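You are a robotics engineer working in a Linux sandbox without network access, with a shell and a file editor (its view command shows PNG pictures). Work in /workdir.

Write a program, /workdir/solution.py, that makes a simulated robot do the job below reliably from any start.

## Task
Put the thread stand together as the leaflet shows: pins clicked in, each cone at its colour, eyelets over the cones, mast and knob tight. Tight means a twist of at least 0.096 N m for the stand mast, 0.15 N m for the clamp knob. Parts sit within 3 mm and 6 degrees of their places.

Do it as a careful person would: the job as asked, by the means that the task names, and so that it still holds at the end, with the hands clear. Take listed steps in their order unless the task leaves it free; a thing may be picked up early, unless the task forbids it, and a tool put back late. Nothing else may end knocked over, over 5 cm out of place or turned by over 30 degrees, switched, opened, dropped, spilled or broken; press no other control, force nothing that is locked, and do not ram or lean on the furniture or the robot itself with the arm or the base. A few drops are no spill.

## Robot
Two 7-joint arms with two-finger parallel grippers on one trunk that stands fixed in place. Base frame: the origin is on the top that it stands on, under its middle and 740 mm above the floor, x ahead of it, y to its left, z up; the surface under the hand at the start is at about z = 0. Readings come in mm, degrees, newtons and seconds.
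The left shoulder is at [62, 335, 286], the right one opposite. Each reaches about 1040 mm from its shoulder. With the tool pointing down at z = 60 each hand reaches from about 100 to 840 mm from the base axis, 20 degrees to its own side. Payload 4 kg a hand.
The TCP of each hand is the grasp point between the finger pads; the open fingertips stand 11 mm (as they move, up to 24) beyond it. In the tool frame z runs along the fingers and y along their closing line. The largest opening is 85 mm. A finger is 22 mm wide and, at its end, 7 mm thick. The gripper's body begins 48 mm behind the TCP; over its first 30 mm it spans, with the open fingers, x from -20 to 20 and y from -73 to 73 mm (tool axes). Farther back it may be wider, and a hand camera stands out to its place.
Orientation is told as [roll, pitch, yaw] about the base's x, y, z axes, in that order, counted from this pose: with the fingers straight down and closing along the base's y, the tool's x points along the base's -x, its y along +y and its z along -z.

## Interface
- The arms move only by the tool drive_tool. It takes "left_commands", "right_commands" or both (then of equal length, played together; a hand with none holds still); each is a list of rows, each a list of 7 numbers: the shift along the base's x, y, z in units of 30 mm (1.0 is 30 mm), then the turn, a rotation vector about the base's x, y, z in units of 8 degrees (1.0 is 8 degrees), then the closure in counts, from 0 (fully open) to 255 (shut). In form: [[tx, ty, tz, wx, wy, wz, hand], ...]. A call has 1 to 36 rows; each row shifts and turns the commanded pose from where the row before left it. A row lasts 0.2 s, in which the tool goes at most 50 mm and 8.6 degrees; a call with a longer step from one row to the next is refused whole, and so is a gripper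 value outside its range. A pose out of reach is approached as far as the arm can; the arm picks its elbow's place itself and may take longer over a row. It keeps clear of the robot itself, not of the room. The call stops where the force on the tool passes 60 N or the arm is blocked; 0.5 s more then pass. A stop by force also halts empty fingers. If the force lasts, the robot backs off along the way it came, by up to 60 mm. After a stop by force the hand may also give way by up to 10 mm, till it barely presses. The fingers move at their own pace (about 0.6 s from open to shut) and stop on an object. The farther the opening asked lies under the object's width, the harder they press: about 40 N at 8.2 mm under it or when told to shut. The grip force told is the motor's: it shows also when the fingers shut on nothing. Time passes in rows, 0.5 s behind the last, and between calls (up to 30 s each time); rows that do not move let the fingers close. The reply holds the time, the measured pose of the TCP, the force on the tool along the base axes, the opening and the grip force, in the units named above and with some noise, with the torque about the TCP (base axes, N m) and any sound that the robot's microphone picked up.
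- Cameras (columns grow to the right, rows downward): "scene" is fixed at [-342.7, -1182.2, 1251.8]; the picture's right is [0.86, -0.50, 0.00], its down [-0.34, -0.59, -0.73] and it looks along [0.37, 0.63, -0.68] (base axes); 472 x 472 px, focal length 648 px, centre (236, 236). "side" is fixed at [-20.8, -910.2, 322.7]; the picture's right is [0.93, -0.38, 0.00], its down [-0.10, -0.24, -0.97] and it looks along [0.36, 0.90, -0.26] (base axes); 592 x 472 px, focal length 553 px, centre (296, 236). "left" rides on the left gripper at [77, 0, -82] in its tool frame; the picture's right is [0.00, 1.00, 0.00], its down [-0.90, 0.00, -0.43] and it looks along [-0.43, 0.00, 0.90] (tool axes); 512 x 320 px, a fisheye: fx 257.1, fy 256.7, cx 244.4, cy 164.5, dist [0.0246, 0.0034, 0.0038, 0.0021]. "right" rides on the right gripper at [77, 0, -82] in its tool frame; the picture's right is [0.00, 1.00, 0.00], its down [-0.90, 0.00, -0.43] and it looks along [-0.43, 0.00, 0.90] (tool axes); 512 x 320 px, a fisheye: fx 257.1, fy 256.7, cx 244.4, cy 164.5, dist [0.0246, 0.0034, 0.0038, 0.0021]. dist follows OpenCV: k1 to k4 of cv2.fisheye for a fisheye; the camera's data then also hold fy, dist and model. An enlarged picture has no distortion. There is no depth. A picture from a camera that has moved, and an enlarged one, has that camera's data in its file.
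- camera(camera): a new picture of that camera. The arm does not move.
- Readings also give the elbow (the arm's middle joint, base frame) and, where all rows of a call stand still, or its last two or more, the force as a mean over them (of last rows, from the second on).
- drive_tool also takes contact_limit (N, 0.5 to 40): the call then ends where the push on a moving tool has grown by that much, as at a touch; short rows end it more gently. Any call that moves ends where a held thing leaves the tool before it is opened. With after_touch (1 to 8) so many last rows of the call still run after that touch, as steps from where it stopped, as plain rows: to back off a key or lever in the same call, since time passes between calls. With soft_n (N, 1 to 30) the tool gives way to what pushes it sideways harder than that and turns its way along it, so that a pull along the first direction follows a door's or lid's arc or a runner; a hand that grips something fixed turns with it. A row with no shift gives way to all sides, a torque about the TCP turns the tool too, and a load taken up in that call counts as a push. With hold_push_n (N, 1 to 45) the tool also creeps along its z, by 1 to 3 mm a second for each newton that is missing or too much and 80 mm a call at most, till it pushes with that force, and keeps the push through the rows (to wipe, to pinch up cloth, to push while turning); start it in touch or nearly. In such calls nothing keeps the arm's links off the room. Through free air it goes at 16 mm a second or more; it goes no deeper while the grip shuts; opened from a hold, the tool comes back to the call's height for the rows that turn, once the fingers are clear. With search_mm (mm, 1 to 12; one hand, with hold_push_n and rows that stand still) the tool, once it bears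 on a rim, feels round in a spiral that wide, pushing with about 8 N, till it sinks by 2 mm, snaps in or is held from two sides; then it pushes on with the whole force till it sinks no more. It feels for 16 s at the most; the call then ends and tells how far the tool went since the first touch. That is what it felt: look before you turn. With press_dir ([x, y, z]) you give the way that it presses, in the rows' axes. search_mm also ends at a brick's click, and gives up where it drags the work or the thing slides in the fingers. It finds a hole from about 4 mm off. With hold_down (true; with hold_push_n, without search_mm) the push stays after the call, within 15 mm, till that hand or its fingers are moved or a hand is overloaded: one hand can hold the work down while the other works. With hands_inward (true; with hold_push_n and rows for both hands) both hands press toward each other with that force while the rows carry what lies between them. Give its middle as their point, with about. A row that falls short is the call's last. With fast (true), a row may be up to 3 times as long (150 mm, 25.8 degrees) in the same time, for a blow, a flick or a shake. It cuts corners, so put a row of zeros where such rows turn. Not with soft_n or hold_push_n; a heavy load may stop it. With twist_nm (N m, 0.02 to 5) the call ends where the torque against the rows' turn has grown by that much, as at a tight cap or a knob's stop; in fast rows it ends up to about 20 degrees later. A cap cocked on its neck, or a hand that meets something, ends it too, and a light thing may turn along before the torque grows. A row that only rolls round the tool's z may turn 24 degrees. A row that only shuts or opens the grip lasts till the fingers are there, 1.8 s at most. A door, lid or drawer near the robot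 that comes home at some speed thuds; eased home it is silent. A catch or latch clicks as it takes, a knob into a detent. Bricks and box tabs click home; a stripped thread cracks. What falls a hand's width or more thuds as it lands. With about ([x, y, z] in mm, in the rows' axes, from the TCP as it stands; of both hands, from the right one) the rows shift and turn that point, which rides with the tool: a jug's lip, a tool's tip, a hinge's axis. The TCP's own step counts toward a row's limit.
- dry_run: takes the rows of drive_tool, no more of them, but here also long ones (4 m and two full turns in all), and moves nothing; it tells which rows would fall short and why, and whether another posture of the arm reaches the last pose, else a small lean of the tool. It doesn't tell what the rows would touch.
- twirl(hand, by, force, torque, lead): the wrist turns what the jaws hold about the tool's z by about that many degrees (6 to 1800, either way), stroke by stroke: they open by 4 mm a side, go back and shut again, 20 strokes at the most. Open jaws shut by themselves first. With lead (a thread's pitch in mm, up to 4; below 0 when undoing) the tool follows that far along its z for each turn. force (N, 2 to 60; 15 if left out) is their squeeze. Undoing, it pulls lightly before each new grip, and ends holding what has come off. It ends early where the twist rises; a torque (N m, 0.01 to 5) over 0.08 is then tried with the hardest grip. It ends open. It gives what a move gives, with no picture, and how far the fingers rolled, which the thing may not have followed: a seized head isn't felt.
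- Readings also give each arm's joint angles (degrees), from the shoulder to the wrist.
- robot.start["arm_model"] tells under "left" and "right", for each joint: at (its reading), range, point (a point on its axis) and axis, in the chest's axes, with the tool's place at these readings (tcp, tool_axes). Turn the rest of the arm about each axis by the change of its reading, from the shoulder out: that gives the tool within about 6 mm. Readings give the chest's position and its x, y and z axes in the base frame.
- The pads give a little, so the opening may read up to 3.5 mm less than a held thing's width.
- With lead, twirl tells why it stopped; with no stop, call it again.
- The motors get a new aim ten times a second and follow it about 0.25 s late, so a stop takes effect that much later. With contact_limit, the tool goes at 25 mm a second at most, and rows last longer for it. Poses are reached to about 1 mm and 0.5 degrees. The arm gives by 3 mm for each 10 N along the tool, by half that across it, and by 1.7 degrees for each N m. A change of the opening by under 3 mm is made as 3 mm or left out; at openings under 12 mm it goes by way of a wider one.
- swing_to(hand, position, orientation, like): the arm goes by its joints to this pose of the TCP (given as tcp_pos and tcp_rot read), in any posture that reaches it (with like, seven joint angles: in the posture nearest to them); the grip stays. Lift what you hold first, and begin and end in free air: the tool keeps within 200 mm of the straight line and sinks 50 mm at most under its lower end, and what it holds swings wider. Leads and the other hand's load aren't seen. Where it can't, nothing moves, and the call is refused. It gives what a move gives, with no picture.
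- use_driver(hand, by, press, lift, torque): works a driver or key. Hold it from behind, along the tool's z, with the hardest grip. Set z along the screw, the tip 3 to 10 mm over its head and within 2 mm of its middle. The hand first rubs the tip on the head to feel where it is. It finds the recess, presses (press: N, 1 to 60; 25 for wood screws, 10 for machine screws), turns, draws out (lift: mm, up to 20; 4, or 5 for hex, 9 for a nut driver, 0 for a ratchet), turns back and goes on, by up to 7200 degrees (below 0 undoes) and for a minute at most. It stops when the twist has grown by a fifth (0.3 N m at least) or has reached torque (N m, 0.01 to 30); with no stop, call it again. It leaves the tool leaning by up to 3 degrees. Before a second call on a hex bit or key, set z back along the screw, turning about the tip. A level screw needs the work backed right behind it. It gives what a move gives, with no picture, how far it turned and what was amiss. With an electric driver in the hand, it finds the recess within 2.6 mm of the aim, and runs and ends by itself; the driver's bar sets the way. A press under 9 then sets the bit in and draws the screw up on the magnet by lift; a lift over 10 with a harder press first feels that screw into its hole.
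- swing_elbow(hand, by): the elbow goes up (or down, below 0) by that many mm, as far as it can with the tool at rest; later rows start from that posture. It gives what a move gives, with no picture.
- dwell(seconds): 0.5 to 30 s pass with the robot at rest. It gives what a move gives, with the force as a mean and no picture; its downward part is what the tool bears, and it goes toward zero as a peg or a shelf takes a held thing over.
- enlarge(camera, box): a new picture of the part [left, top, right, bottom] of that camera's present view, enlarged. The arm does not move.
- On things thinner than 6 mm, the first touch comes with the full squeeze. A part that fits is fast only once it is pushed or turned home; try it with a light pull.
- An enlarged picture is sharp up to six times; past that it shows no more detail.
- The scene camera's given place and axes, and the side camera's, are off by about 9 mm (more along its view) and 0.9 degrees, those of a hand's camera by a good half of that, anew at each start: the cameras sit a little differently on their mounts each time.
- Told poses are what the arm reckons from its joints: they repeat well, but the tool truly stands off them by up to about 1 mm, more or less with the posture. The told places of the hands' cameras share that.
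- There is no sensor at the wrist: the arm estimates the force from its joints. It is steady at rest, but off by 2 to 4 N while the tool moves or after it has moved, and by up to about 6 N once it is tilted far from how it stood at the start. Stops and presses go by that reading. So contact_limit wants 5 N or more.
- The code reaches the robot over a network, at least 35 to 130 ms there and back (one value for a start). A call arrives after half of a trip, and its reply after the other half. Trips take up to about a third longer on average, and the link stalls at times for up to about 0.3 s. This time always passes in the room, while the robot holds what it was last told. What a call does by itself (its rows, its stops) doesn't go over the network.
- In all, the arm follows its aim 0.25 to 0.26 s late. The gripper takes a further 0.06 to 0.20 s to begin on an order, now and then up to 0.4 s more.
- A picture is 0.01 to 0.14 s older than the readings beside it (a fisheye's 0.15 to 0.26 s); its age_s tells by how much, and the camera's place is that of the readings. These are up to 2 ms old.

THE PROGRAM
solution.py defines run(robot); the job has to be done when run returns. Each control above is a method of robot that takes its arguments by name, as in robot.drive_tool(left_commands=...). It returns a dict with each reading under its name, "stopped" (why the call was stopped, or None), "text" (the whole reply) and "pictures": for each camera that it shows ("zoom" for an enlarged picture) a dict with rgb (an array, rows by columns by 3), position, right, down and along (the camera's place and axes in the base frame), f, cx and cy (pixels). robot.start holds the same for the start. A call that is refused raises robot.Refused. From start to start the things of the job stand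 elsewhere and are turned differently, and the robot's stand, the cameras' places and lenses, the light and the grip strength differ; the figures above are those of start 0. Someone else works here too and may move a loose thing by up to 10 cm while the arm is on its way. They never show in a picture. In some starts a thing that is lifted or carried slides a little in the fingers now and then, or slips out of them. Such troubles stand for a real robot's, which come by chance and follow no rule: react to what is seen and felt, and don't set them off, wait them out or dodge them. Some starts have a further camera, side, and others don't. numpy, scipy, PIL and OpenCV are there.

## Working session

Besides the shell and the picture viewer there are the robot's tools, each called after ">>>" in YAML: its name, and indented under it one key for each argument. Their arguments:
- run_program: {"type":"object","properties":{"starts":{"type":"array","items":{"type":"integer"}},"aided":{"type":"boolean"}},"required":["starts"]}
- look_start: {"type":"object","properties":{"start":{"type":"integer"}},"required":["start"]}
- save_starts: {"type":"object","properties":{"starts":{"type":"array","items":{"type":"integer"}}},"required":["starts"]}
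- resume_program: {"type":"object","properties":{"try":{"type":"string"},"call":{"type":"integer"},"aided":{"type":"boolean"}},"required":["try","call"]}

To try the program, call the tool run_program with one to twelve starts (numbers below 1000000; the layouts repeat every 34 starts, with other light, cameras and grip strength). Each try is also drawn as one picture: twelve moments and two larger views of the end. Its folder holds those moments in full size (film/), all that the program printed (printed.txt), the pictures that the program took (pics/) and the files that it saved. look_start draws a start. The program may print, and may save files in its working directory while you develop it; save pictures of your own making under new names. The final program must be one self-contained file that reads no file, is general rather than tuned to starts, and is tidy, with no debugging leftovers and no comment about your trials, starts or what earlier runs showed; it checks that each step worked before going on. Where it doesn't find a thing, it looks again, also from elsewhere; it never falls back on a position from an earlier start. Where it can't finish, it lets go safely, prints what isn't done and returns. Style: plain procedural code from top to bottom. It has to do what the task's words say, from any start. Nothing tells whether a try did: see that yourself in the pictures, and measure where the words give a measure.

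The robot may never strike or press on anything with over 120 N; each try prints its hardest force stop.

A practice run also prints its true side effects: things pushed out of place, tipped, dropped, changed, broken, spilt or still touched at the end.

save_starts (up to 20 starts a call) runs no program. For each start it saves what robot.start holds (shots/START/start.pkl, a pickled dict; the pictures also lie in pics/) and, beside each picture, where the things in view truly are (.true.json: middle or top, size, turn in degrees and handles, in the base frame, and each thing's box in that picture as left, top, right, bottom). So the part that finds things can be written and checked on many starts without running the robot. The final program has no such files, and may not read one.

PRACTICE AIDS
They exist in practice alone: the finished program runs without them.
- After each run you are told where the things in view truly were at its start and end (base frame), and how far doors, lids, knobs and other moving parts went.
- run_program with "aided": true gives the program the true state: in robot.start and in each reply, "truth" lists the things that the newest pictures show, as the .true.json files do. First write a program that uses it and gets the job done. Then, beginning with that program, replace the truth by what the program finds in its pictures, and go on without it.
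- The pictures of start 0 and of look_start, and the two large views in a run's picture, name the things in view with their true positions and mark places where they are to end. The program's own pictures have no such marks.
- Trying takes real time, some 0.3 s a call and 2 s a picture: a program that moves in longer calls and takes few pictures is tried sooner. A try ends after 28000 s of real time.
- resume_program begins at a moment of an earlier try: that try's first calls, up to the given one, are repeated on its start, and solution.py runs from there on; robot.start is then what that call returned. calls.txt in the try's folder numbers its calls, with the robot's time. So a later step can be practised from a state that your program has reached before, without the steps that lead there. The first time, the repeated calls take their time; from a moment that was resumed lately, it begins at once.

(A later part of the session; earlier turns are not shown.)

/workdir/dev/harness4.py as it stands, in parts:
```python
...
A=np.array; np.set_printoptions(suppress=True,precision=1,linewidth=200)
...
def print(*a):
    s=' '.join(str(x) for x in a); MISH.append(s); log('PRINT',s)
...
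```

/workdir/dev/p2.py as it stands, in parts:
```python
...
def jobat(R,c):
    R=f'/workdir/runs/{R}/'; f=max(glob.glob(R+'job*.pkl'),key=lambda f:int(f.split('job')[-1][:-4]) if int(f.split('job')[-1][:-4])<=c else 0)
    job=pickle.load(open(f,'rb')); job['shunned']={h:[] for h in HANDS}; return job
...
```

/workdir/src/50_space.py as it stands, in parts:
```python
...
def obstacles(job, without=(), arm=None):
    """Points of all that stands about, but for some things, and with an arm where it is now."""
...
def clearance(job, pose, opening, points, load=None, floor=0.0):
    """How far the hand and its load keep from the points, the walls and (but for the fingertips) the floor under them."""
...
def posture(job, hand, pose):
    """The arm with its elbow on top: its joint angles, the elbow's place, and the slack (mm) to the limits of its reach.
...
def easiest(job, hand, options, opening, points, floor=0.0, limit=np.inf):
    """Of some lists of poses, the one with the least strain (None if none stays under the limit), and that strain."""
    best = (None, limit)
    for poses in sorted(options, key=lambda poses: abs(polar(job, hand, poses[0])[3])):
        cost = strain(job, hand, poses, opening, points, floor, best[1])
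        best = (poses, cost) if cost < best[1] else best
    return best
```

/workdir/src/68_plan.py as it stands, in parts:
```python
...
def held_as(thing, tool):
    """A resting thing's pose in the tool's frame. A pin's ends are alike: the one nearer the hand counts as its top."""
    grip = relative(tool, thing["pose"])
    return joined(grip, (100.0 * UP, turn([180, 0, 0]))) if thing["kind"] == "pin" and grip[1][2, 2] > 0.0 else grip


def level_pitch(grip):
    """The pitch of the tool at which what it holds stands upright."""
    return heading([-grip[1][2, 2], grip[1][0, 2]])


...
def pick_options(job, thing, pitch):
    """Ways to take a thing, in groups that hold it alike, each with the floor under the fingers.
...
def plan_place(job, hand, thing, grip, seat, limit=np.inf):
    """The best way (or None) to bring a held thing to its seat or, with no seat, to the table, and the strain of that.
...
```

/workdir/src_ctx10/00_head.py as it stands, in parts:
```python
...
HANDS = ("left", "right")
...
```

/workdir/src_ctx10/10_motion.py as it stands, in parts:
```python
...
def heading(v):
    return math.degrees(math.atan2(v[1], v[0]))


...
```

```bash
cd /workdir; cat src/80_steps.py; cat dev/harness4.py; cat dev/x12.py
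```

```text
def part_at(job, kind, seat):
    return next((thing for thing in seated(job, seat) if thing["kind"] == kind), None)


def take_part(job, kind, seat):
    """Get a part of a kind into a hand so that it can go to its seat, if need be by way of a better spot on the table.

    Gives that part, or the one that turns out to be at the seat already."""
    for _ in range(4):
        if job["base"]["on"] is None:
            find_again(job, job["base"])
        parts = [thing for thing in job["things"] if thing["kind"] == kind and thing["on"] != "stand"]
        for thing in parts:
            if thing["on"] in HANDS and plan_place(job, thing["on"], thing, thing["pose"], seat)[0]:
                return thing
            if thing["on"] in HANDS:
                put_down(job, thing["on"])
            if thing["on"] is None and (thing["pose"] is not None or all(part["on"] is None for part in parts)):
                find_again(job, thing, seat)
        if part_at(job, kind, seat):
            return part_at(job, kind, seat)
        for goal in (seat, None):
            plans = [(*plan(job, thing, goal), thing) for thing in parts if thing["on"]]
            _, hand, picking, placing, thing = min(plans, key=lambda entry: entry[0], default=[None] * 5)
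            if hand:
                break
        if not hand:
            loose = [thing for thing in parts if thing["on"] == "table"]
            if not loose:
                raise Mishap(f"no hand can take the {kind}")
            shove(job, loose[0])
            continue
        ease_arm(job, hand)
        make_room(job, hand, picking + placing)
        pick(job, hand, thing, picking)
        if goal is None:
            put_down(job, hand)
    raise Mishap(f"the {kind} cannot be brought to its seat")


def fetch(job, kind, seat):
    """Start a part of a kind into its seat. Gives the hand that still holds it (None if it was there before) and the part."""
    thing = part_at(job, kind, seat) or take_part(job, kind, seat)
    if thing["on"] == "stand":
        return None, thing
    hand = thing["on"]
    entry = bring_over(job, hand, thing, seat)
    job["heard"] = ""
    (thread_pad if kind == "pad" else thread_on)(job, hand, thing, entry)
    return hand, thing


def push_home(job, hand, lowest):
    """Press down in short pushes till a click is heard, the push is hard, or the tool is at its lowest. Tells of the click."""
    for _ in range(24):
        if "snap" in job["heard"] or job["now"][hand + "_force"][2] > 50.0 or tool_pose(job, hand)[0][2] < lowest:
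            break
        nudge(job, hand, -3.0 * UP, step=1.0, contact_limit=30.0)
    if "snap" in job["heard"]:
        nudge(job, hand, -1.5 * UP, step=1.0, contact_limit=30.0)
    return "snap" in job["heard"]


def point_at_pin(job, seat, rise):
    """Bring shut fingertips over the pin at a seat. Gives the hand, its pose there and its pose higher up."""
    top = out_of(job["base"]["pose"], np.r_[seat[:2], PIN_TOP + fingertip(0.0)])
    options = [[(top + height * UP, tool_axes(yaw)) for height in (rise, 80.0)] for yaw in np.arange(0.0, 360.0, 15.0)]
    return reach_in(job, empty_hands(job), options, 0.0, seated(job, seat), job["base"])


def click_pin(job, seat):
    """Push a pin in as it is held; if it does not click so, press on its top with the shut fingertips."""
    hand, pin = fetch(job, "pin", seat)
    if hand:
        pin["fast"] = push_home(job, hand, 55.0)
        let_go(job, hand, pin, seat)
    if pin.get("fast"):
        return
    hand, poses = point_at_pin(job, seat, 9.0)
    job["heard"] = ""
    clicked = push_home(job, hand, poses[0][0][2] - 14.0)
    above_home = tool_pose(job, hand)[0][2] - poses[0][0][2] + 9.0
    lead(job, hand, [poses[-1]], step=15.0)
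    pin["fast"] = clicked or abs(above_home) < 1.5
    if not pin["fast"] and above_home < 0.0:
        pin.update(pose=pose_of(job, pin), on=None)
    if not pin["fast"]:
        raise Mishap("the pin does not click in")


def tap_pad(job, seat):
    """A pad that was lost at its pin may be perched on the tip. A light tap levels it, and it slides down."""
    for pad in job["things"]:
        if pad["on"] is None and pad.pop("at tip", False):
            hand, poses = point_at_pin(job, seat, 28.0)
            nudge(job, hand, -27.0 * UP, step=2.0, still=2, contact_limit=5.0)
            lead(job, hand, [poses[-1]], step=15.0)


def stack_part(job, kind, seat):
    """Lower a pad, an insert or a cone along its pin, which may lean a little, and see that it has come to its seat."""
    tap_pad(job, seat)
    hand, thing = fetch(job, kind, seat)
    if not hand:
        return
    foot = out_of(job["base"]["pose"], seat + shortfall(thing, thing["pose"], seat) * UP)
    share = np.interp(foot[2], [0.0, PIN_TOP], [0.7, 0.0])
    way = (foot - out_of(aimed_pose(job, hand), thing["pose"][0])) * [share, share, 1.0]
    thing.update(on="stand", pose=upright(*seat))
    with contextlib.suppress(Mishap):
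        nudge(job, hand, way, step=5.0, still=1, contact_limit=6.0)
        let_go(job, hand, thing, seat)
    confirm(job, hand, thing)


def hold_screw(job, kind, seat):
    """Have a screwed part on its thread and a hand squarely round it, taking it anew if need be. Gives the hand and the part."""
    hand, thing = fetch(job, kind, seat)
    grip, resting = grip_of(thing), seat + SCREWS[kind]["thread"] * UP
    if hand:
        nudge(job, hand, -6.0 * UP, step=1.0, contact_limit=6.0)
        slid = thing["pose"][0][2] - (grip["contact"] - grip["depth"] + fingertip(grip["width"]))
        if abs(level_pitch(thing["pose"])) < 2.0 and abs(slid) < 4.0:
            thing.update(on="stand", pose=upright(*resting))
            return hand, thing
        let_go(job, hand, thing, resting)
    if not thing.get("fast"):
        thing["pose"] = upright(*resting)
    hand, _ = reach_in(job, HANDS, [way[:2] for way in pick_options(job, thing, 0.0)[0][1]], grip["open"], seated(job, seat), job["base"])
    if not close_on(job, hand, thing):
        thing.update(pose=pose_of(job, thing), on=None)
        raise Mishap(f"the {kind} is not on its thread")
    return hand, thing


def twirl(job, hand, thing, by):
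    screw = SCREWS[thing["kind"]]
    reply = call(job, "twirl", hand=hand, by=by, force=20, torque=screw["torque"] * (1.0 if by > 0 else 2.0), lead=math.copysign(screw["lead"], by))
    job["aim"][hand], job["closure"][hand] = None, closure_for(reply[hand + "_opening"])
    thing["turned"] = thing.get("turned", 0.0) + math.copysign(reply["fingers rolled"], by)
    return reply["stopped"] or ""


def screw_tight(job, hand, thing):
    """Turn a part till the twist has risen to its torque, and try again if that comes before the end of its thread."""
    screw, early = SCREWS[thing["kind"]], 0
    for _ in range(8):
        stopped = twirl(job, hand, thing, 900)
        early += "torque" in stopped
        if "torque" in stopped and (thing["turned"] > 330.0 * screw["thread"] / screw["lead"] or early == 3):
            thing["fast"] = True
            return
        if stopped and "torque" not in stopped:
            break
    raise Mishap(f"the {thing['kind']} does not get tight")


def screw_mast(job, seat):
    hand, mast = hold_screw(job, "mast", seat)
    screw_tight(job, hand, mast)
    let_go(job, hand, mast, seat)


def measure_bar(job, hand, bar):
    """How far the guide bar is turned from its place over the cones, in degrees."""
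    look_at(job, hand, job["base"], 6.0, 0.3)
    askew = heading(confirm(job, hand, bar)[1][:, 0])
    bar["pose"] = upright(*bar["pose"][0], askew)
    return askew


def lay_bar(job, seat):
    hand, bar = fetch(job, "bar", seat)
    if hand:
        nudge(job, hand, (out_of(job["base"]["pose"], seat)[2] - 1.0 - pose_of(job, bar)[0][2]) * UP, step=2.0, contact_limit=6.0)
        let_go(job, hand, bar, seat)
        measure_bar(job, hand, bar)


def fork_options(bar):
    """Ways to straddle an end of the guide bar with the fingers: for each the tool's pose at the bar and drawn back."""
    options = []
    for end, pitch in itertools.product((-1, 1), (-50.0, -45.0, -55.0, -40.0, -60.0)):
        axes = bar[1] @ tool_axes(90.0 + 90.0 * end, pitch)
        pose = (out_of(bar, np.array([80.0 * end, -41.9, -7.0])) - axes @ [11.0, 0.0, fingertip(FORK)], axes)
        options.append([pose, shifted(pose, 45.0 * UP - 20.0 * axes[:, 2])])
    return options


def clamp_bar(job, seat):
    """Tighten the knob while the other hand keeps the guide bar from turning with it, and see that the bar is square."""
    hand, knob = hold_screw(job, "knob", seat)
    bar, helper = part_at(job, "bar", seat), other(hand)
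    job["shunned"][hand].append(tool_pose(job, hand))
    _, poses = reach_in(job, [helper], fork_options(pose_of(job, bar)), FORK + 24.0, seated(job, seat), job["base"])
    set_opening(job, helper, FORK)
    if knob.get("fast"):
        twirl(job, hand, knob, -90)
    was, bar["pose"] = pose_of(job, bar), upright(*bar["pose"][0], bar.get("allowance", 0.0))
    poses = [joined(pose_of(job, bar), relative(was, pose)) for pose in poses]
    lead(job, helper, poses[:1], step=2.0, still=2, contact_limit=8.0)
    screw_tight(job, hand, knob)
    set_opening(job, helper, FORK + 24.0)
    lead(job, helper, poses[1:], step=10.0)
    let_go(job, hand, knob, seat)
    make_room(job, hand, [tool_pose(job, hand)])
    askew = measure_bar(job, hand, bar)
    bar["allowance"] = float(np.clip(bar.get("allowance", 0.0) - askew, -4.0, 4.0))
    bar["tries"] = bar.get("tries", 0) + 1
    if abs(askew) > 0.7 + 0.4 * bar["tries"]:
        raise Mishap(f"the guide bar is {askew:.1f} degrees askew")


def steps(job):
    """The leaflet's steps in their order: what each is called, what does it and with which arguments."""
    marks = list(zip(job["colours"], SEATS))
    return ([(f"the pin at the {colour} mark", click_pin, [np.array([x, 0, 5.0])]) for colour, x in marks]
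            + [(f"the {kind} at the {colour} mark", stack_part, [kind, np.array([x, 0, z])])
               for kind, z in (("pad", BASE_TOP), ("insert", 29.0)) for colour, x in marks]
            + [(f"the {colour} cone", stack_part, [colour + " cone", np.array([x, 0, 29.0])]) for colour, x in marks]
            + [(f"the {name}", action, [np.array([0, 56.0, z])])
               for name, action, z in (("mast", screw_mast, BASE_TOP), ("guide bar", lay_bar, 220.0), ("knob", clamp_bar, 230.0))])


def new_job(robot):
    start = robot.start
    kinds = ["base", "leaflet", "rack", "bar", *(colour + " cone" for colour in COLOURS), *["pad"] * 4, *["insert"] * 4, "knob", *["pin"] * 4, "mast"]
    things = [{"kind": kind, "on": None, "pose": None} for kind in kinds]
    job = {"robot": robot, "now": start, "things": things, "base": things[0], "edges": [], "walls": [], "heard": "", "overviews": 0,
           "aim": {hand: None for hand in HANDS}, "closure": {hand: 0.0 for hand in HANDS}, "shunned": {hand: [] for hand in HANDS},
           "mount": {hand: np.zeros(6) for hand in HANDS}, "shoulder": {}, "mirror": {}, "lens": {}}
    for hand in HANDS:
        points = start["arm_model"][hand]["point"]
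        job["shoulder"][hand] = np.array([*points[0][:2], points[1][2]]) + start["chest position"]
        job["mirror"][hand] = np.where(np.arange(7) % 2, 1.0, -np.sign(start["arm_model"][hand]["axis"][0][2]))
        take_picture(job, hand)
    return job


def loosen_grips(job):
    """Open fingers that carry nothing but are still shut, so that they take nothing along."""
    for hand in HANDS:
        if not held_by(job, hand) and (job["now"][hand + "_gripper_force"] > 1.0 or job["now"][hand + "_opening"] < 20.0):
            set_opening(job, hand, min(85.0, job["now"][hand + "_opening"] + 20.0))


def attempt(job, name, action, arguments, tries=8):
    """Do a step, and go on from where it stands when something goes wrong. Tells whether it is done."""
    job["shunned"] = {hand: [] for hand in HANDS}
    for _ in range(tries):
        try:
            loosen_grips(job)
            action(job, *arguments)
            return True
        except Mishap as mishap:
            print(f"{name}: {mishap}")
    return False


def park(job, hand):
    """Put down whatever is still held and take the hand well clear."""
    if held_by(job, hand):
        put_down(job, hand)
    home = from_polar(job, hand, 0.0, 290.0, 780.0)
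    make_room(job, hand, [home])
    travel(job, hand, home)


def run(robot):
    job = new_job(robot)
    raise_hands(job)
    if not any(attempt(job, "the first look", survey, [variant], 1) for variant in range(3)):
        print("not done: any of it, for the parts were not found")
        return
    work = steps(job)
    while work and attempt(job, *work[0]):
        work.pop(0)
    for hand in HANDS:
        attempt(job, "clearing the hands", park, [hand], 3)
    if work:
        print("not done:", ", ".join(name for name, _, _ in work))


FORK = 12.8
SCREWS = {"mast": {"thread": 4.6, "lead": 1.25, "torque": 0.15}, "knob": {"thread": 5.3, "lead": 1.0, "torque": 0.23}}


import sys,pickle,time,traceback
A=np.array; np.set_printoptions(suppress=True,precision=1,linewidth=200)
_run=run; J={}; N=[0]; CALLS=[0]; MISH=[]; _print=print
def print(*a):
    s=' '.join(str(x) for x in a); MISH.append(s); log('PRINT',s)
def log(*a): _print(f"[{CALLS[0]} {J['job']['now']['t'] if J else 0:.0f}]",*a,file=LOG)
def st(job,h):
    r=job['now']; return f"{h[0]} {A(r[h+'_tcp_pos'])} {A(r[h+'_tcp_rot'])} F{A(r[h+'_force'])} op {r[h+'_opening']}/{r[h+'_gripper_force']} q{[int(x) for x in r[h+'_joint angles']]}"
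_call=call
def call(job,control,**k):
    J['job']=job; r=_call(job,control,**k); CALLS[0]+=1
    extra=[l for l in r['text'].split('\n') if l.startswith(('heard','stopped','the ','fingers','strokes')) or 'reach' in l or 'short' in l]
    h=k.get('hand') or ('left' if 'left_commands' in k else 'right')
    if control not in('camera','enlarge') and (extra or 'contact_limit' in k or control!='drive_tool'): log('  ',control[:5],st(job,h),[e[:135] for e in extra])
    if r.get('truth'): J['truth']=r['truth']
    return r
def dump(job,pic,shape,pose,tag,screens=()):
    cam=camera_of(pic,job['mount'][pic['hand']]); e=visible_edges(pic,cam,shape,pose,screens); im=pic['rgb'].copy()
    for u,v in project(cam,out_of(pose,e[:,:3])): cv2.circle(im,(int(round(u*8)),int(round(v*8))),7,(0,255,0),-1,cv2.LINE_AA,3)
    cv2.imwrite(f'o{CALLS[0]:03d}_{tag}.jpg',im[...,::-1],[1,80])
def kind_of(shape): return next((k for k,s in SHAPES.items() if s is shape),'ring').split()[-1]
def slim(p): return {k:v for k,v in p.items() if k!='slopes'}
def tilt(p): return math.degrees(math.acos(np.clip(p[1][2,2],-1,1)))
_fit=fit_on_table
def fit_on_table(job,pictures,shape,pose,width,screens=()):
    p2,s=_fit(job,pictures,shape,pose,width,screens)
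    if len(pictures)==1 and not J.get('quiet'):
        log('fit',kind_of(shape),p2[0],f'{heading(p2[1][:,0]):.1f} d',p2[0]-pose[0],f'share {s:.2f}'); dump(job,pictures[0],shape,p2,kind_of(shape),screens)
    return p2,s
_free=fit_freely
def fit_freely(job,pictures,shape,pose,width,screens=()):
    q=J.get('quiet'); J['quiet']=True; p2,s=_free(job,pictures,shape,pose,width,screens); J['quiet']=q
    if not q:
        log('free',kind_of(shape),p2[0],f'{heading(p2[1][:,0]):.1f} tilt {tilt(p2):.1f} d',p2[0]-pose[0],f'share {s:.2f}'); dump(job,pictures[0],shape,p2,'free',screens)
        pickle.dump(dict(P=[slim(p) for p in pictures],mount=job['mount'],kind=next(k for k,v in SHAPES.items() if v is shape),pose=pose,screens=screens),open(f'free{CALLS[0]:03d}.pkl','wb'))
    return p2,s
_spot=spot
def spot(job,view,kind,taken,fallen=False):
    J['quiet']=True; t0=time.process_time(); p,s=_spot(job,view,kind,taken,fallen); J['quiet']=False
    log('SPOTF' if fallen else 'spot',kind,None if p is None else (p[0],round(heading(p[1][:,0])),round(tilt(p))),f'{s:.2f} cpu {time.process_time()-t0:.0f}')
    if fallen and p is not None and len(view['pictures'])<4: dump(job,view['pictures'][0],SHAPES[kind],p,'spot')
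    return p,s
_view=table_view
def table_view(job,pictures,low,high,known=None):
    pickle.dump(dict(P=[slim(p) for p in pictures],mount=job['mount'],low=low,high=high,known=None,things=job['things'],shoulder=job['shoulder'],edges=job['edges']),open(f'view{CALLS[0]:03d}.pkl','wb')); return _view(job,pictures,low,high,known)
_mount=fit_mount
def fit_mount(job,hand,pictures,base):
    J['quiet']=True; r=_mount(job,hand,pictures,base); J['quiet']=False; log('mount',hand,len(pictures),job['mount'][hand],r[0][0],f'{r[1]:.2f}'); return r
TN={'pad':'felt pad','insert':'cone insert','bar':'guide bar','cone':'thread cone','pin':'spool pin','mast':'mast','knob':'knob'}
_held=fit_held
def fit_held(job,pic,kind,grip):
    g,s=_held(job,pic,kind,grip); P=joined(pic['tool'],g); dump(job,pic,SHAPES[kind],P,'held')
    pickle.dump(dict(pic=slim(pic),mount=job['mount'],kind=kind,grip=grip),open(f'held{CALLS[0]:03d}.pkl','wb'))
    c=out_of(P,A([0,-25.75,5]) if kind=='bar' else A([0,0,SHAPES[kind]['blocks'][0,5]/2])); tr=''
    T=[t for t in J.get('truth',[]) if TN[kind.split()[-1]] in t['name']]
    if T:
        t=min(T,key=lambda t:np.linalg.norm(t['centre']-c)); tr=f"true off {(t['centre']-c)@pic['tool'][1]} tilt {t['tilt']}"
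    log('held',kind,g[0],'d',g[0]-grip[0],f'tilt {tilt(P):.1f} share {s:.2f}',tr); return g,s
def stilt(tool,g): return math.degrees(math.asin((tool[1]@g[1])[:,2]@unit(np.cross(tool[1][:,1],UP))))
_hpad=fit_held_pad
def fit_held_pad(job,pic,grip):
    g,s=_hpad(job,pic,grip); P=joined(pic['tool'],g); dump(job,pic,SHAPES['pad'],(P[0],P[1]*[1,(pic['opening']+.3)/58,1]),'held')
    pickle.dump(dict(pic=slim(pic),mount=job['mount'],kind='pad',grip=grip),open(f'held{CALLS[0]:03d}.pkl','wb'))
    c=out_of(P,4.5*UP); tr=''; T=[t for t in J.get('truth',[]) if 'felt' in t['name']]; J['share']=s
    if T:
        t=min(T,key=lambda t:np.linalg.norm(t['centre']-c)); tr=f"true off {(t['centre']-c)@pic['tool'][1]} tilt {t['tilt']}"
    log('held pad',g[0],'d',g[0]-grip[0],f"tilt {stilt(pic['tool'],g):.1f} share {s:.2f} op {pic['opening']}",tr); return g,s
_pick=pick
def pick(job,hand,thing,poses):
    log('PICK',thing['kind'],hand,thing['pose'][0],'yaw,pitch',A(tool_angles(poses[0][1])[:2])); _pick(job,hand,thing,poses); log('  picked',st(job,hand))
_plan=plan
def plan(job,thing,seat):
    t0=time.process_time(); r=_plan(job,thing,seat); log('plan',thing['kind'],'table' if seat is None else 'seat',f'{r[0]:.1f}',r[1],f'cpu {time.process_time()-t0:.0f}'); return r
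_bring=bring_over
def bring_over(job,hand,thing,seat):
    r=_bring(job,hand,thing,seat); log('  over',r[0]); return r
_put=put_down
def put_down(job,hand):
    log('PUT DOWN',hand); _put(job,hand)
_again=find_again
def find_again(job,thing,seat=None):
    log('FIND AGAIN',thing['kind']); _again(job,thing,seat); log('  found',thing['kind'],thing['on'],thing['pose'][0],round(tilt(thing['pose'])))
_bar=measure_bar
def measure_bar(job,hand,bar):
    a=_bar(job,hand,bar); T={t['name']:t for t in J.get('truth',[])}
    log('BAR askew',round(a,2),[(n,t.get('turn'),t.get('tilt')) for n,t in T.items() if 'guide' in n or 'base' in n]); return a
_attempt=attempt
def attempt(job,name,action,arguments,tries=8):
    log('=====',name); pickle.dump(dict({k:v for k,v in job.items() if k!='robot'},now={k:v for k,v in job['now'].items() if k not in('pictures','truth')},step=name),open(f'job{CALLS[0]:03d}.pkl','wb')); return _attempt(job,name,action,arguments,tries)
def run(robot):
    global LOG
    LOG=open('log.txt','w',buffering=1); t0=time.time()
    try: (dev_run if 'dev_run' in globals() else _run)(robot)
    except Exception: log(traceback.format_exc()); MISH.append(traceback.format_exc()[-300:])
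    _print('; '.join(MISH)[:500],f'real {time.time()-t0:.0f}')
_tp=thread_pad
def thread_pad(job,hand,pad,entry):
    m=pad.get('misses',0); y=pad['pose'][0][1]
    try: _tp(job,hand,pad,entry); log('PADTRY',hand,m,f"y {y:.1f} ok share {J['share']:.2f}",st(job,hand)[:60])
    except Mishap as e: log('PADTRY',hand,m,f'y {y:.1f} MISS',e); raise
_ease=ease_grip
def ease_grip(job,hand):
    c=CALLS[0]; _ease(job,hand); log('  ease',CALLS[0]-c,job['now'][hand+'_opening'],job['now'][hand+'_gripper_force'])
_shove=shove
def shove(job,thing):
    log('SHOVE',thing['kind'],thing['pose'][0]); _shove(job,thing); log('  SHOVED',thing['pose'][0])


RNG=[None]; FUSE={}; _call2=call; _pick2=pick; _thread=thread_on; _tpad=thread_pad; PLAN={}
def pick(job,hand,thing,poses):
    k=thing['kind'].split()[-1]; FUSE.clear()
    if not thing.get('taken'):
        PLAN[k]=PLAN.get(k,-1)-1
        if PLAN[k]==0: FUSE[hand]=RNG[0].uniform(30,560)
    _pick2(job,hand,thing,poses)
def thread_on(*a): FUSE.clear(); return _thread(*a)
def thread_pad(*a): FUSE.clear(); return _tpad(*a)
def call(job,control,**k):
    for hand in HANDS:
        t=held_by(job,hand); key=hand+'_commands'
        if control=='drive_tool' and key in k and t and hand in FUSE:
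            run=np.cumsum(np.linalg.norm(A(k[key])[:,:3],axis=1)*30)
            if run[-1]<FUSE[hand]: FUSE[hand]-=run[-1]; break
            n=min(int(np.argmax(run>=FUSE.pop(hand))),28); keep=job['closure'][hand]; wide=closure_for(job['now'][hand+'_opening']+(20 if t['kind']=='pad' else 10))
            rows=[list(r) for r in k[key][:n+3]]+[[0.]*6+[keep] for _ in range(3)]
            for r in rows[max(n-1,0):]: r[6]=wide
            _call2(job,control,**{key:rows}); _call2(job,control,**{key:[[0.]*6+[wide]]*2}); r=_call2(job,control,**{key:[[0.]*6+[keep]]*4})
            log('DROP',t['kind'],pose_of(job,t)[0]); r=dict(r,stopped='the held thing left the tool'); return r
    return _call2(job,control,**k)
def dev_run(robot):
    RNG[0]=r=np.random.default_rng(int(abs(robot.start['left_tcp_pos'][0])*10)+SEED)
    PLAN.update({k:int(r.integers(1,n+1)) if r.random()<p else -1 for k,n,p in (('pin',2,1),('pad',1,.4),('insert',1,.6),('cone',1,.5),('mast',1,.5),('bar',1,.8),('knob',1,.8))})
    for k in PLAN: PLAN[k]+=0
    log('PLAN',PLAN) if False else None
    job=new_job(robot); raise_hands(job); any(attempt(job,'look',survey,[v],1) for v in range(3)); bad=[]
    for w in steps(job):
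        x=w[2][-1][0]
        if x in bad or not (x in (0,-40) or x==40 and 'pin' in w[0]): continue
        if not attempt(job,*w,4):
            MISH.insert(0,'FAILED '+w[0]); log('FAILED',w[0]); bad.append(x)
            for h in HANDS: attempt(job,'clear',park,[h],2)
    for h in HANDS: attempt(job,'clear',park,[h],3)
    MISH[:]=[m for m in MISH if m.startswith('FAILED')]
    import resource; log('maxrss',resource.getrusage(resource.RUSAGE_SELF).ru_maxrss//1024)
SEED=0
```

```bash
cd /workdir; cp -r src src_ctx11; cat dev/sub.py dev/p2.py; W=130 dev/E runs/039_start119 | tail -45 2>/dev/null || cat dev/E
```

```text
def sub(p,a,b,n=1):
    p='/workdir/src/'+p if '/' not in p else '/workdir/'+p; s=open(p).read(); assert a in s,(p,a); open(p,'w').write(s.replace(a,b) if n==0 else s.replace(a,b,n))
def between(p,a,b,new):
    p='/workdir/src/'+p if '/' not in p else '/workdir/'+p; s=open(p).read(); i=s.index(a); j=s.index(b,i) if b else len(s); open(p,'w').write(s[:i]+new+s[j:])
exec(open('/workdir/dev/off.py').read())
def jobat(R,c):
    R=f'/workdir/runs/{R}/'; f=max(glob.glob(R+'job*.pkl'),key=lambda f:int(f.split('job')[-1][:-4]) if int(f.split('job')[-1][:-4])<=c else 0)
    job=pickle.load(open(f,'rb')); job['shunned']={h:[] for h in HANDS}; return job
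def lie(kind,x,y,yaw,floor=0,tilt=90): return joined(upright(x,y,0,yaw),stance(SHAPES[kind],tilt,floor)[0])
def tryit(job,thing,seat,tag):
    t0=time.time(); a=plan(job,thing,seat); b=plan(job,thing,None); msg=f"{tag}: seat {a[0]:.0f} table {b[0]:.0f} ({time.time()-t0:.0f}s)"
    if not a[1] and not b[1]:
        without=[thing]+[job['base']]*bool(solid_of(job,thing)[:,2].min()>12); points=obstacles(job,without); t0=time.time()
        for k,(way,length) in enumerate(shoves(job,thing,points)):
            o=shove_options(thing,way,length); r=[easiest(job,h,o,0.0,points,BASE_TOP) for h in HANDS]
            if any(x[0] for x in r):
                p=min(r,key=lambda e:e[1]); was=thing['pose']; thing['pose']=shifted(was,length*way)
                msg+=f" shove#{k} {heading(way):.0f} {length:.0f} cost {p[1]:.0f} pitch {tool_angles(p[0][0][1])[1]:.0f} -> seat {plan(job,thing,seat)[0]:.0f} table {plan(job,thing,None)[0]:.0f}"; thing['pose']=was; break
        else: msg+=' NO SHOVE'
        msg+=f' ({time.time()-t0:.0f}s)'
    print(msg,flush=True)
if __name__=='__main__':
    job=jobat('038_start113',620); t=[t for t in job['things'] if t['kind']=='insert' and t['on']!='stand'][0]; tryit(job,t,A([120,0,29.]),'insert')
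    job=jobat('038_start113',1400); m=job['things'][-1]; m.update(on='table',pose=(A([526.4,-410.6,7.7]),turn([0,0,180])@turn([0,90,0]))); tryit(job,m,A([0,56,20.]),'mast')
    p=plan(job,m,None); m['pose']=joined(p[3][0],held_as(m,p[2][0])); print(m['pose'][0],m['pose'][1][:,2]); tryit(job,m,A([0,56,20.]),'mast2')
    job=jobat('038_start112',1600); m=job['things'][-1]; m.update(on='table',pose=lie('mast',527,-379,90)); tryit(job,m,A([0,56,20.]),'mast3')
    job=jobat('038_start112',90); pin=[t for t in job['things'] if t['kind']=='pin'][1]; rack=job['things'][2]['pose']; base=job['base']['pose']; leaf=job['things'][1]['pose']
    for tag,fr,x,y,yaw in [('rack',rack,50,24.5,0),('rack',rack,100,-24.5,0),('rack',rack,170,24.5,0),('rack',rack,170,-24.5,0),('base',base,0,76.5,0),('base',base,0,-48.5,0),('base end',base,169.5,14,90),('leaf',leaf,0,-3,0)]:
        pin.update(on='table',pose=joined(fr,lie('pin',x,y,yaw))); tryit(job,pin,A([-120,0,5.]),f'pin {tag} {x} {y}')grep: runs/runs/039_start119/log.txt: No such file or directory
```

```bash
cd /workdir; W=130 dev/E 039_start119 | tail -32; ls runs/039_start119/job*.pkl
```

```text
   +1
[959 2118] FAILED green cone
[982 2158] DROP mast [282.6 -43.6 135.6]
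[984 2161] mast: mast slipped out of right hand
[1030 2279] found mast table [ 310.5 -129.1 31.5] 97
[1044 2310] PUT DOWN left
[1096 2438] found mast table [289.2 544.8 7.7] 90
   +1
[1161 2584] found mast table [293.7 540.7 7.7] 90
   +1
[1226 2731] found mast table [289.8 545.9 7.7] 90
   +1
[1249 2781] mast: mast cannot be brought to its seat
[1294 2883] found mast table [288.3 546.2 7.7] 90
[1308 2909] PUT DOWN left
[1359 3028] found mast table [289.5 546.5 7.7] 90
   +1
[1425 3173] found mast table [289.6 545.8 7.7] 90
   +1
[1494 3324] found mast table [288.5 546.9 7.7] 90
   +1
[1517 3374] mast: mast cannot be brought to its seat
[1559 3466] found mast table [287.4 546.1 7.7] 90
[1573 3492] PUT DOWN left
[1627 3614] found mast table [287.6 549.2 7.7] 90
   +1
[1692 3758] found mast table [289.4 544.8 7.7] 90
   +1
[1758 3902] found mast table [291.2 541. 7.7] 90
   +1
[1782 3954] mast: mast cannot be brought to its seat
[1782 3954] FAILED mast
runs/039_start119/job008.pkl
runs/039_start119/job089.pkl
runs/039_start119/job121.pkl
runs/039_start119/job1782.pkl
runs/039_start119/job1784.pkl
runs/039_start119/job1786.pkl
runs/039_start119/job1788.pkl
runs/039_start119/job218.pkl
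runs/039_start119/job302.pkl
runs/039_start119/job332.pkl
runs/039_start119/job959.pkl
runs/039_start119/job963.pkl
runs/039_start119/job965.pkl
```

```bash
cd /workdir; grep -E "^\[(10[3-9][0-9]|11[0-9][0-9]) " runs/039_start119/log.txt | grep -E "plan|PICK|held|found" | cut -c1-170 | head -20
cat > dev/p4.py <<'EOF'
exec(open('/workdir/dev/p2.py').read().split("if __name__")[0])
job=jobat('039_start119',1782); m=job['things'][-1]; print(m['on'],m['pose'][0],m['pose'][1][:,2]); print(job['walls'],job['base']['pose'][0],heading(job['base']['pose'][1][:,0]))
m['on']='table'; seat=A([0,56,20.])
points=obstacles(job,[m])
for pitch in (-60,-50,-40,-30,-20,20,30,40,50,60):
  for floor,group in pick_options(job,m,float(pitch)):
    for hand in HANDS:
      p,c=easiest(job,hand,group,36.,points)
      if p:
        g=held_as(m,p[0]); lv=level_pitch(g)
        if abs(lv)<72: print(pitch,hand,round(c),round(lv),g[0].round(),plan_place(job,hand,m,g,seat)[1])
EOF
python3 dev/p4.py
```

```text
[1030 2279]   found mast table [ 310.5 -129.1   31.5] 97
[1030 2279] plan mast seat inf None cpu 0
[1030 2279] plan mast table 22.7 left cpu 0
[1032 2286] PICK mast left [ 310.5 -129.1   31.5] yaw,pitch [86.6 -0. ]
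[1044 2310] held mast [-145.2   -0.3    9.6] d [-1.4 -0.3 15.6] tilt 93.2 share 0.64 
[1048 2326] held mast [-144.    -0.2   17.9] d [1.2 0.1 8.3] tilt 86.4 share 0.74 
[1051 2330] held mast [-144.    -0.1   17.7] d [-0.   0.1 -0.2] tilt 90.1 share 0.68 
[1096 2438]   found mast table [289.2 544.8   7.7] 90
[1096 2438] plan mast seat inf None cpu 0
[1096 2438] plan mast table 0.1 left cpu 0
[1098 2444] PICK mast left [289.2 544.8   7.7] yaw,pitch [-149.9   -0. ]
[1110 2464] held mast [-146.2    1.3    8. ] d [-1.1  1.3 -9. ] tilt 93.5 share 0.72 
[1113 2469] held mast [-146.1    1.3    7.8] d [ 0.1 -0.  -0.2] tilt 91.5 share 0.70 
[1116 2474] held mast [-146.1    1.2    7.4] d [ 0.  -0.1 -0.4] tilt 91.1 share 0.72 
[1161 2584]   found mast table [293.7 540.7   7.7] 90
[1161 2584] plan mast seat inf None cpu 0
[1161 2584] plan mast table 0.1 left cpu 0
[1163 2590] PICK mast left [293.7 540.7   7.7] yaw,pitch [-149.9   -0. ]
[1175 2611] held mast [-146.1    1.     6.6] d [ -1.    1.  -10.5] tilt 94.0 share 0.71 
[1178 2616] held mast [-146.1    1.2    6.3] d [ 0.   0.2 -0.4] tilt 91.5 share 0.69 
None [288.01 545.44  16.33] [ 0.86  0.5  -0.06]
[(array([0., 1., 0.]), np.float64(726.0)), (array([-0., -1.,  0.]), np.float64(577.9999999999999)), (array([ 1., -0.,  0.]), np.float64(805.9999999999999))] [304.61  59.06   0.16] -91.89756082032257
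```

```bash
cd /workdir; cat >> dev/p4.py <<'EOF'
for pitch in (-40.,40.):
  for floor,group in pick_options(job,m,pitch):
    for way in group:
      lv=level_pitch(held_as(m,way[0]))
      if abs(lv)<60: print(pitch,round(lv),[ (h,round(min(posture(job,h,p)[2] for p in way))) for h in HANDS],[round(clearance(job,p,36.,points)) for p in way],[round(clearance(job,p,36.,points[:1])) for p in way],way[0][0].round())
print([(t['kind'],t['pose'][0].round()) for t in job['things'] if t['on']=='table' and t['pose'][0][1]>300])
EOF
python3 dev/p4.py | tail -12
```

```text
None [288.01 545.44  16.33] [ 0.86  0.5  -0.06]
[(array([0., 1., 0.]), np.float64(726.0)), (array([-0., -1.,  0.]), np.float64(577.9999999999999)), (array([ 1., -0.,  0.]), np.float64(805.9999999999999))] [304.61  59.06   0.16] -91.89756082032257
-40.0 54 [('left', 30), ('right', -442)] [-17, -17, -17, -28, -40] [-17, -17, -17, -28, -40] [356. 585.  26.]
-40.0 54 [('left', 6), ('right', -475)] [-37, -37, -37, -48, -60] [-37, -37, -37, -48, -60] [390. 605.  26.]
-40.0 54 [('left', -21), ('right', -505)] [-55, -55, -55, -66, -77] [-55, -55, -55, -66, -77] [420. 623.  26.]
-40.0 54 [('left', -74), ('right', -534)] [-72, -72, -72, -83, -95] [-72, -72, -72, -83, -95] [450. 640.  26.]
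40.0 -54 [('left', -90), ('right', -442)] [-17, -17, -17, -28, -40] [-17, -17, -17, -28, -40] [356. 585.  26.]
40.0 -54 [('left', -90), ('right', -475)] [-37, -37, -37, -48, -60] [-37, -37, -37, -48, -60] [390. 605.  26.]
40.0 -54 [('left', -89), ('right', -505)] [-55, -55, -55, -66, -77] [-55, -55, -55, -66, -77] [420. 623.  26.]
40.0 -54 [('left', -88), ('right', -534)] [-72, -72, -72, -83, -95] [-72, -72, -72, -83, -95] [450. 640.  26.]
[('red cone', array([285., 616.,   0.])), ('yellow cone', array([338., 412.,   0.])), ('blue cone', array([473., 422.,   0.])), ('insert', array([397., 496.,   0.])), ('insert', array([212., 477.,   0.])), ('mast', array([288., 545.,  16.]))]
```

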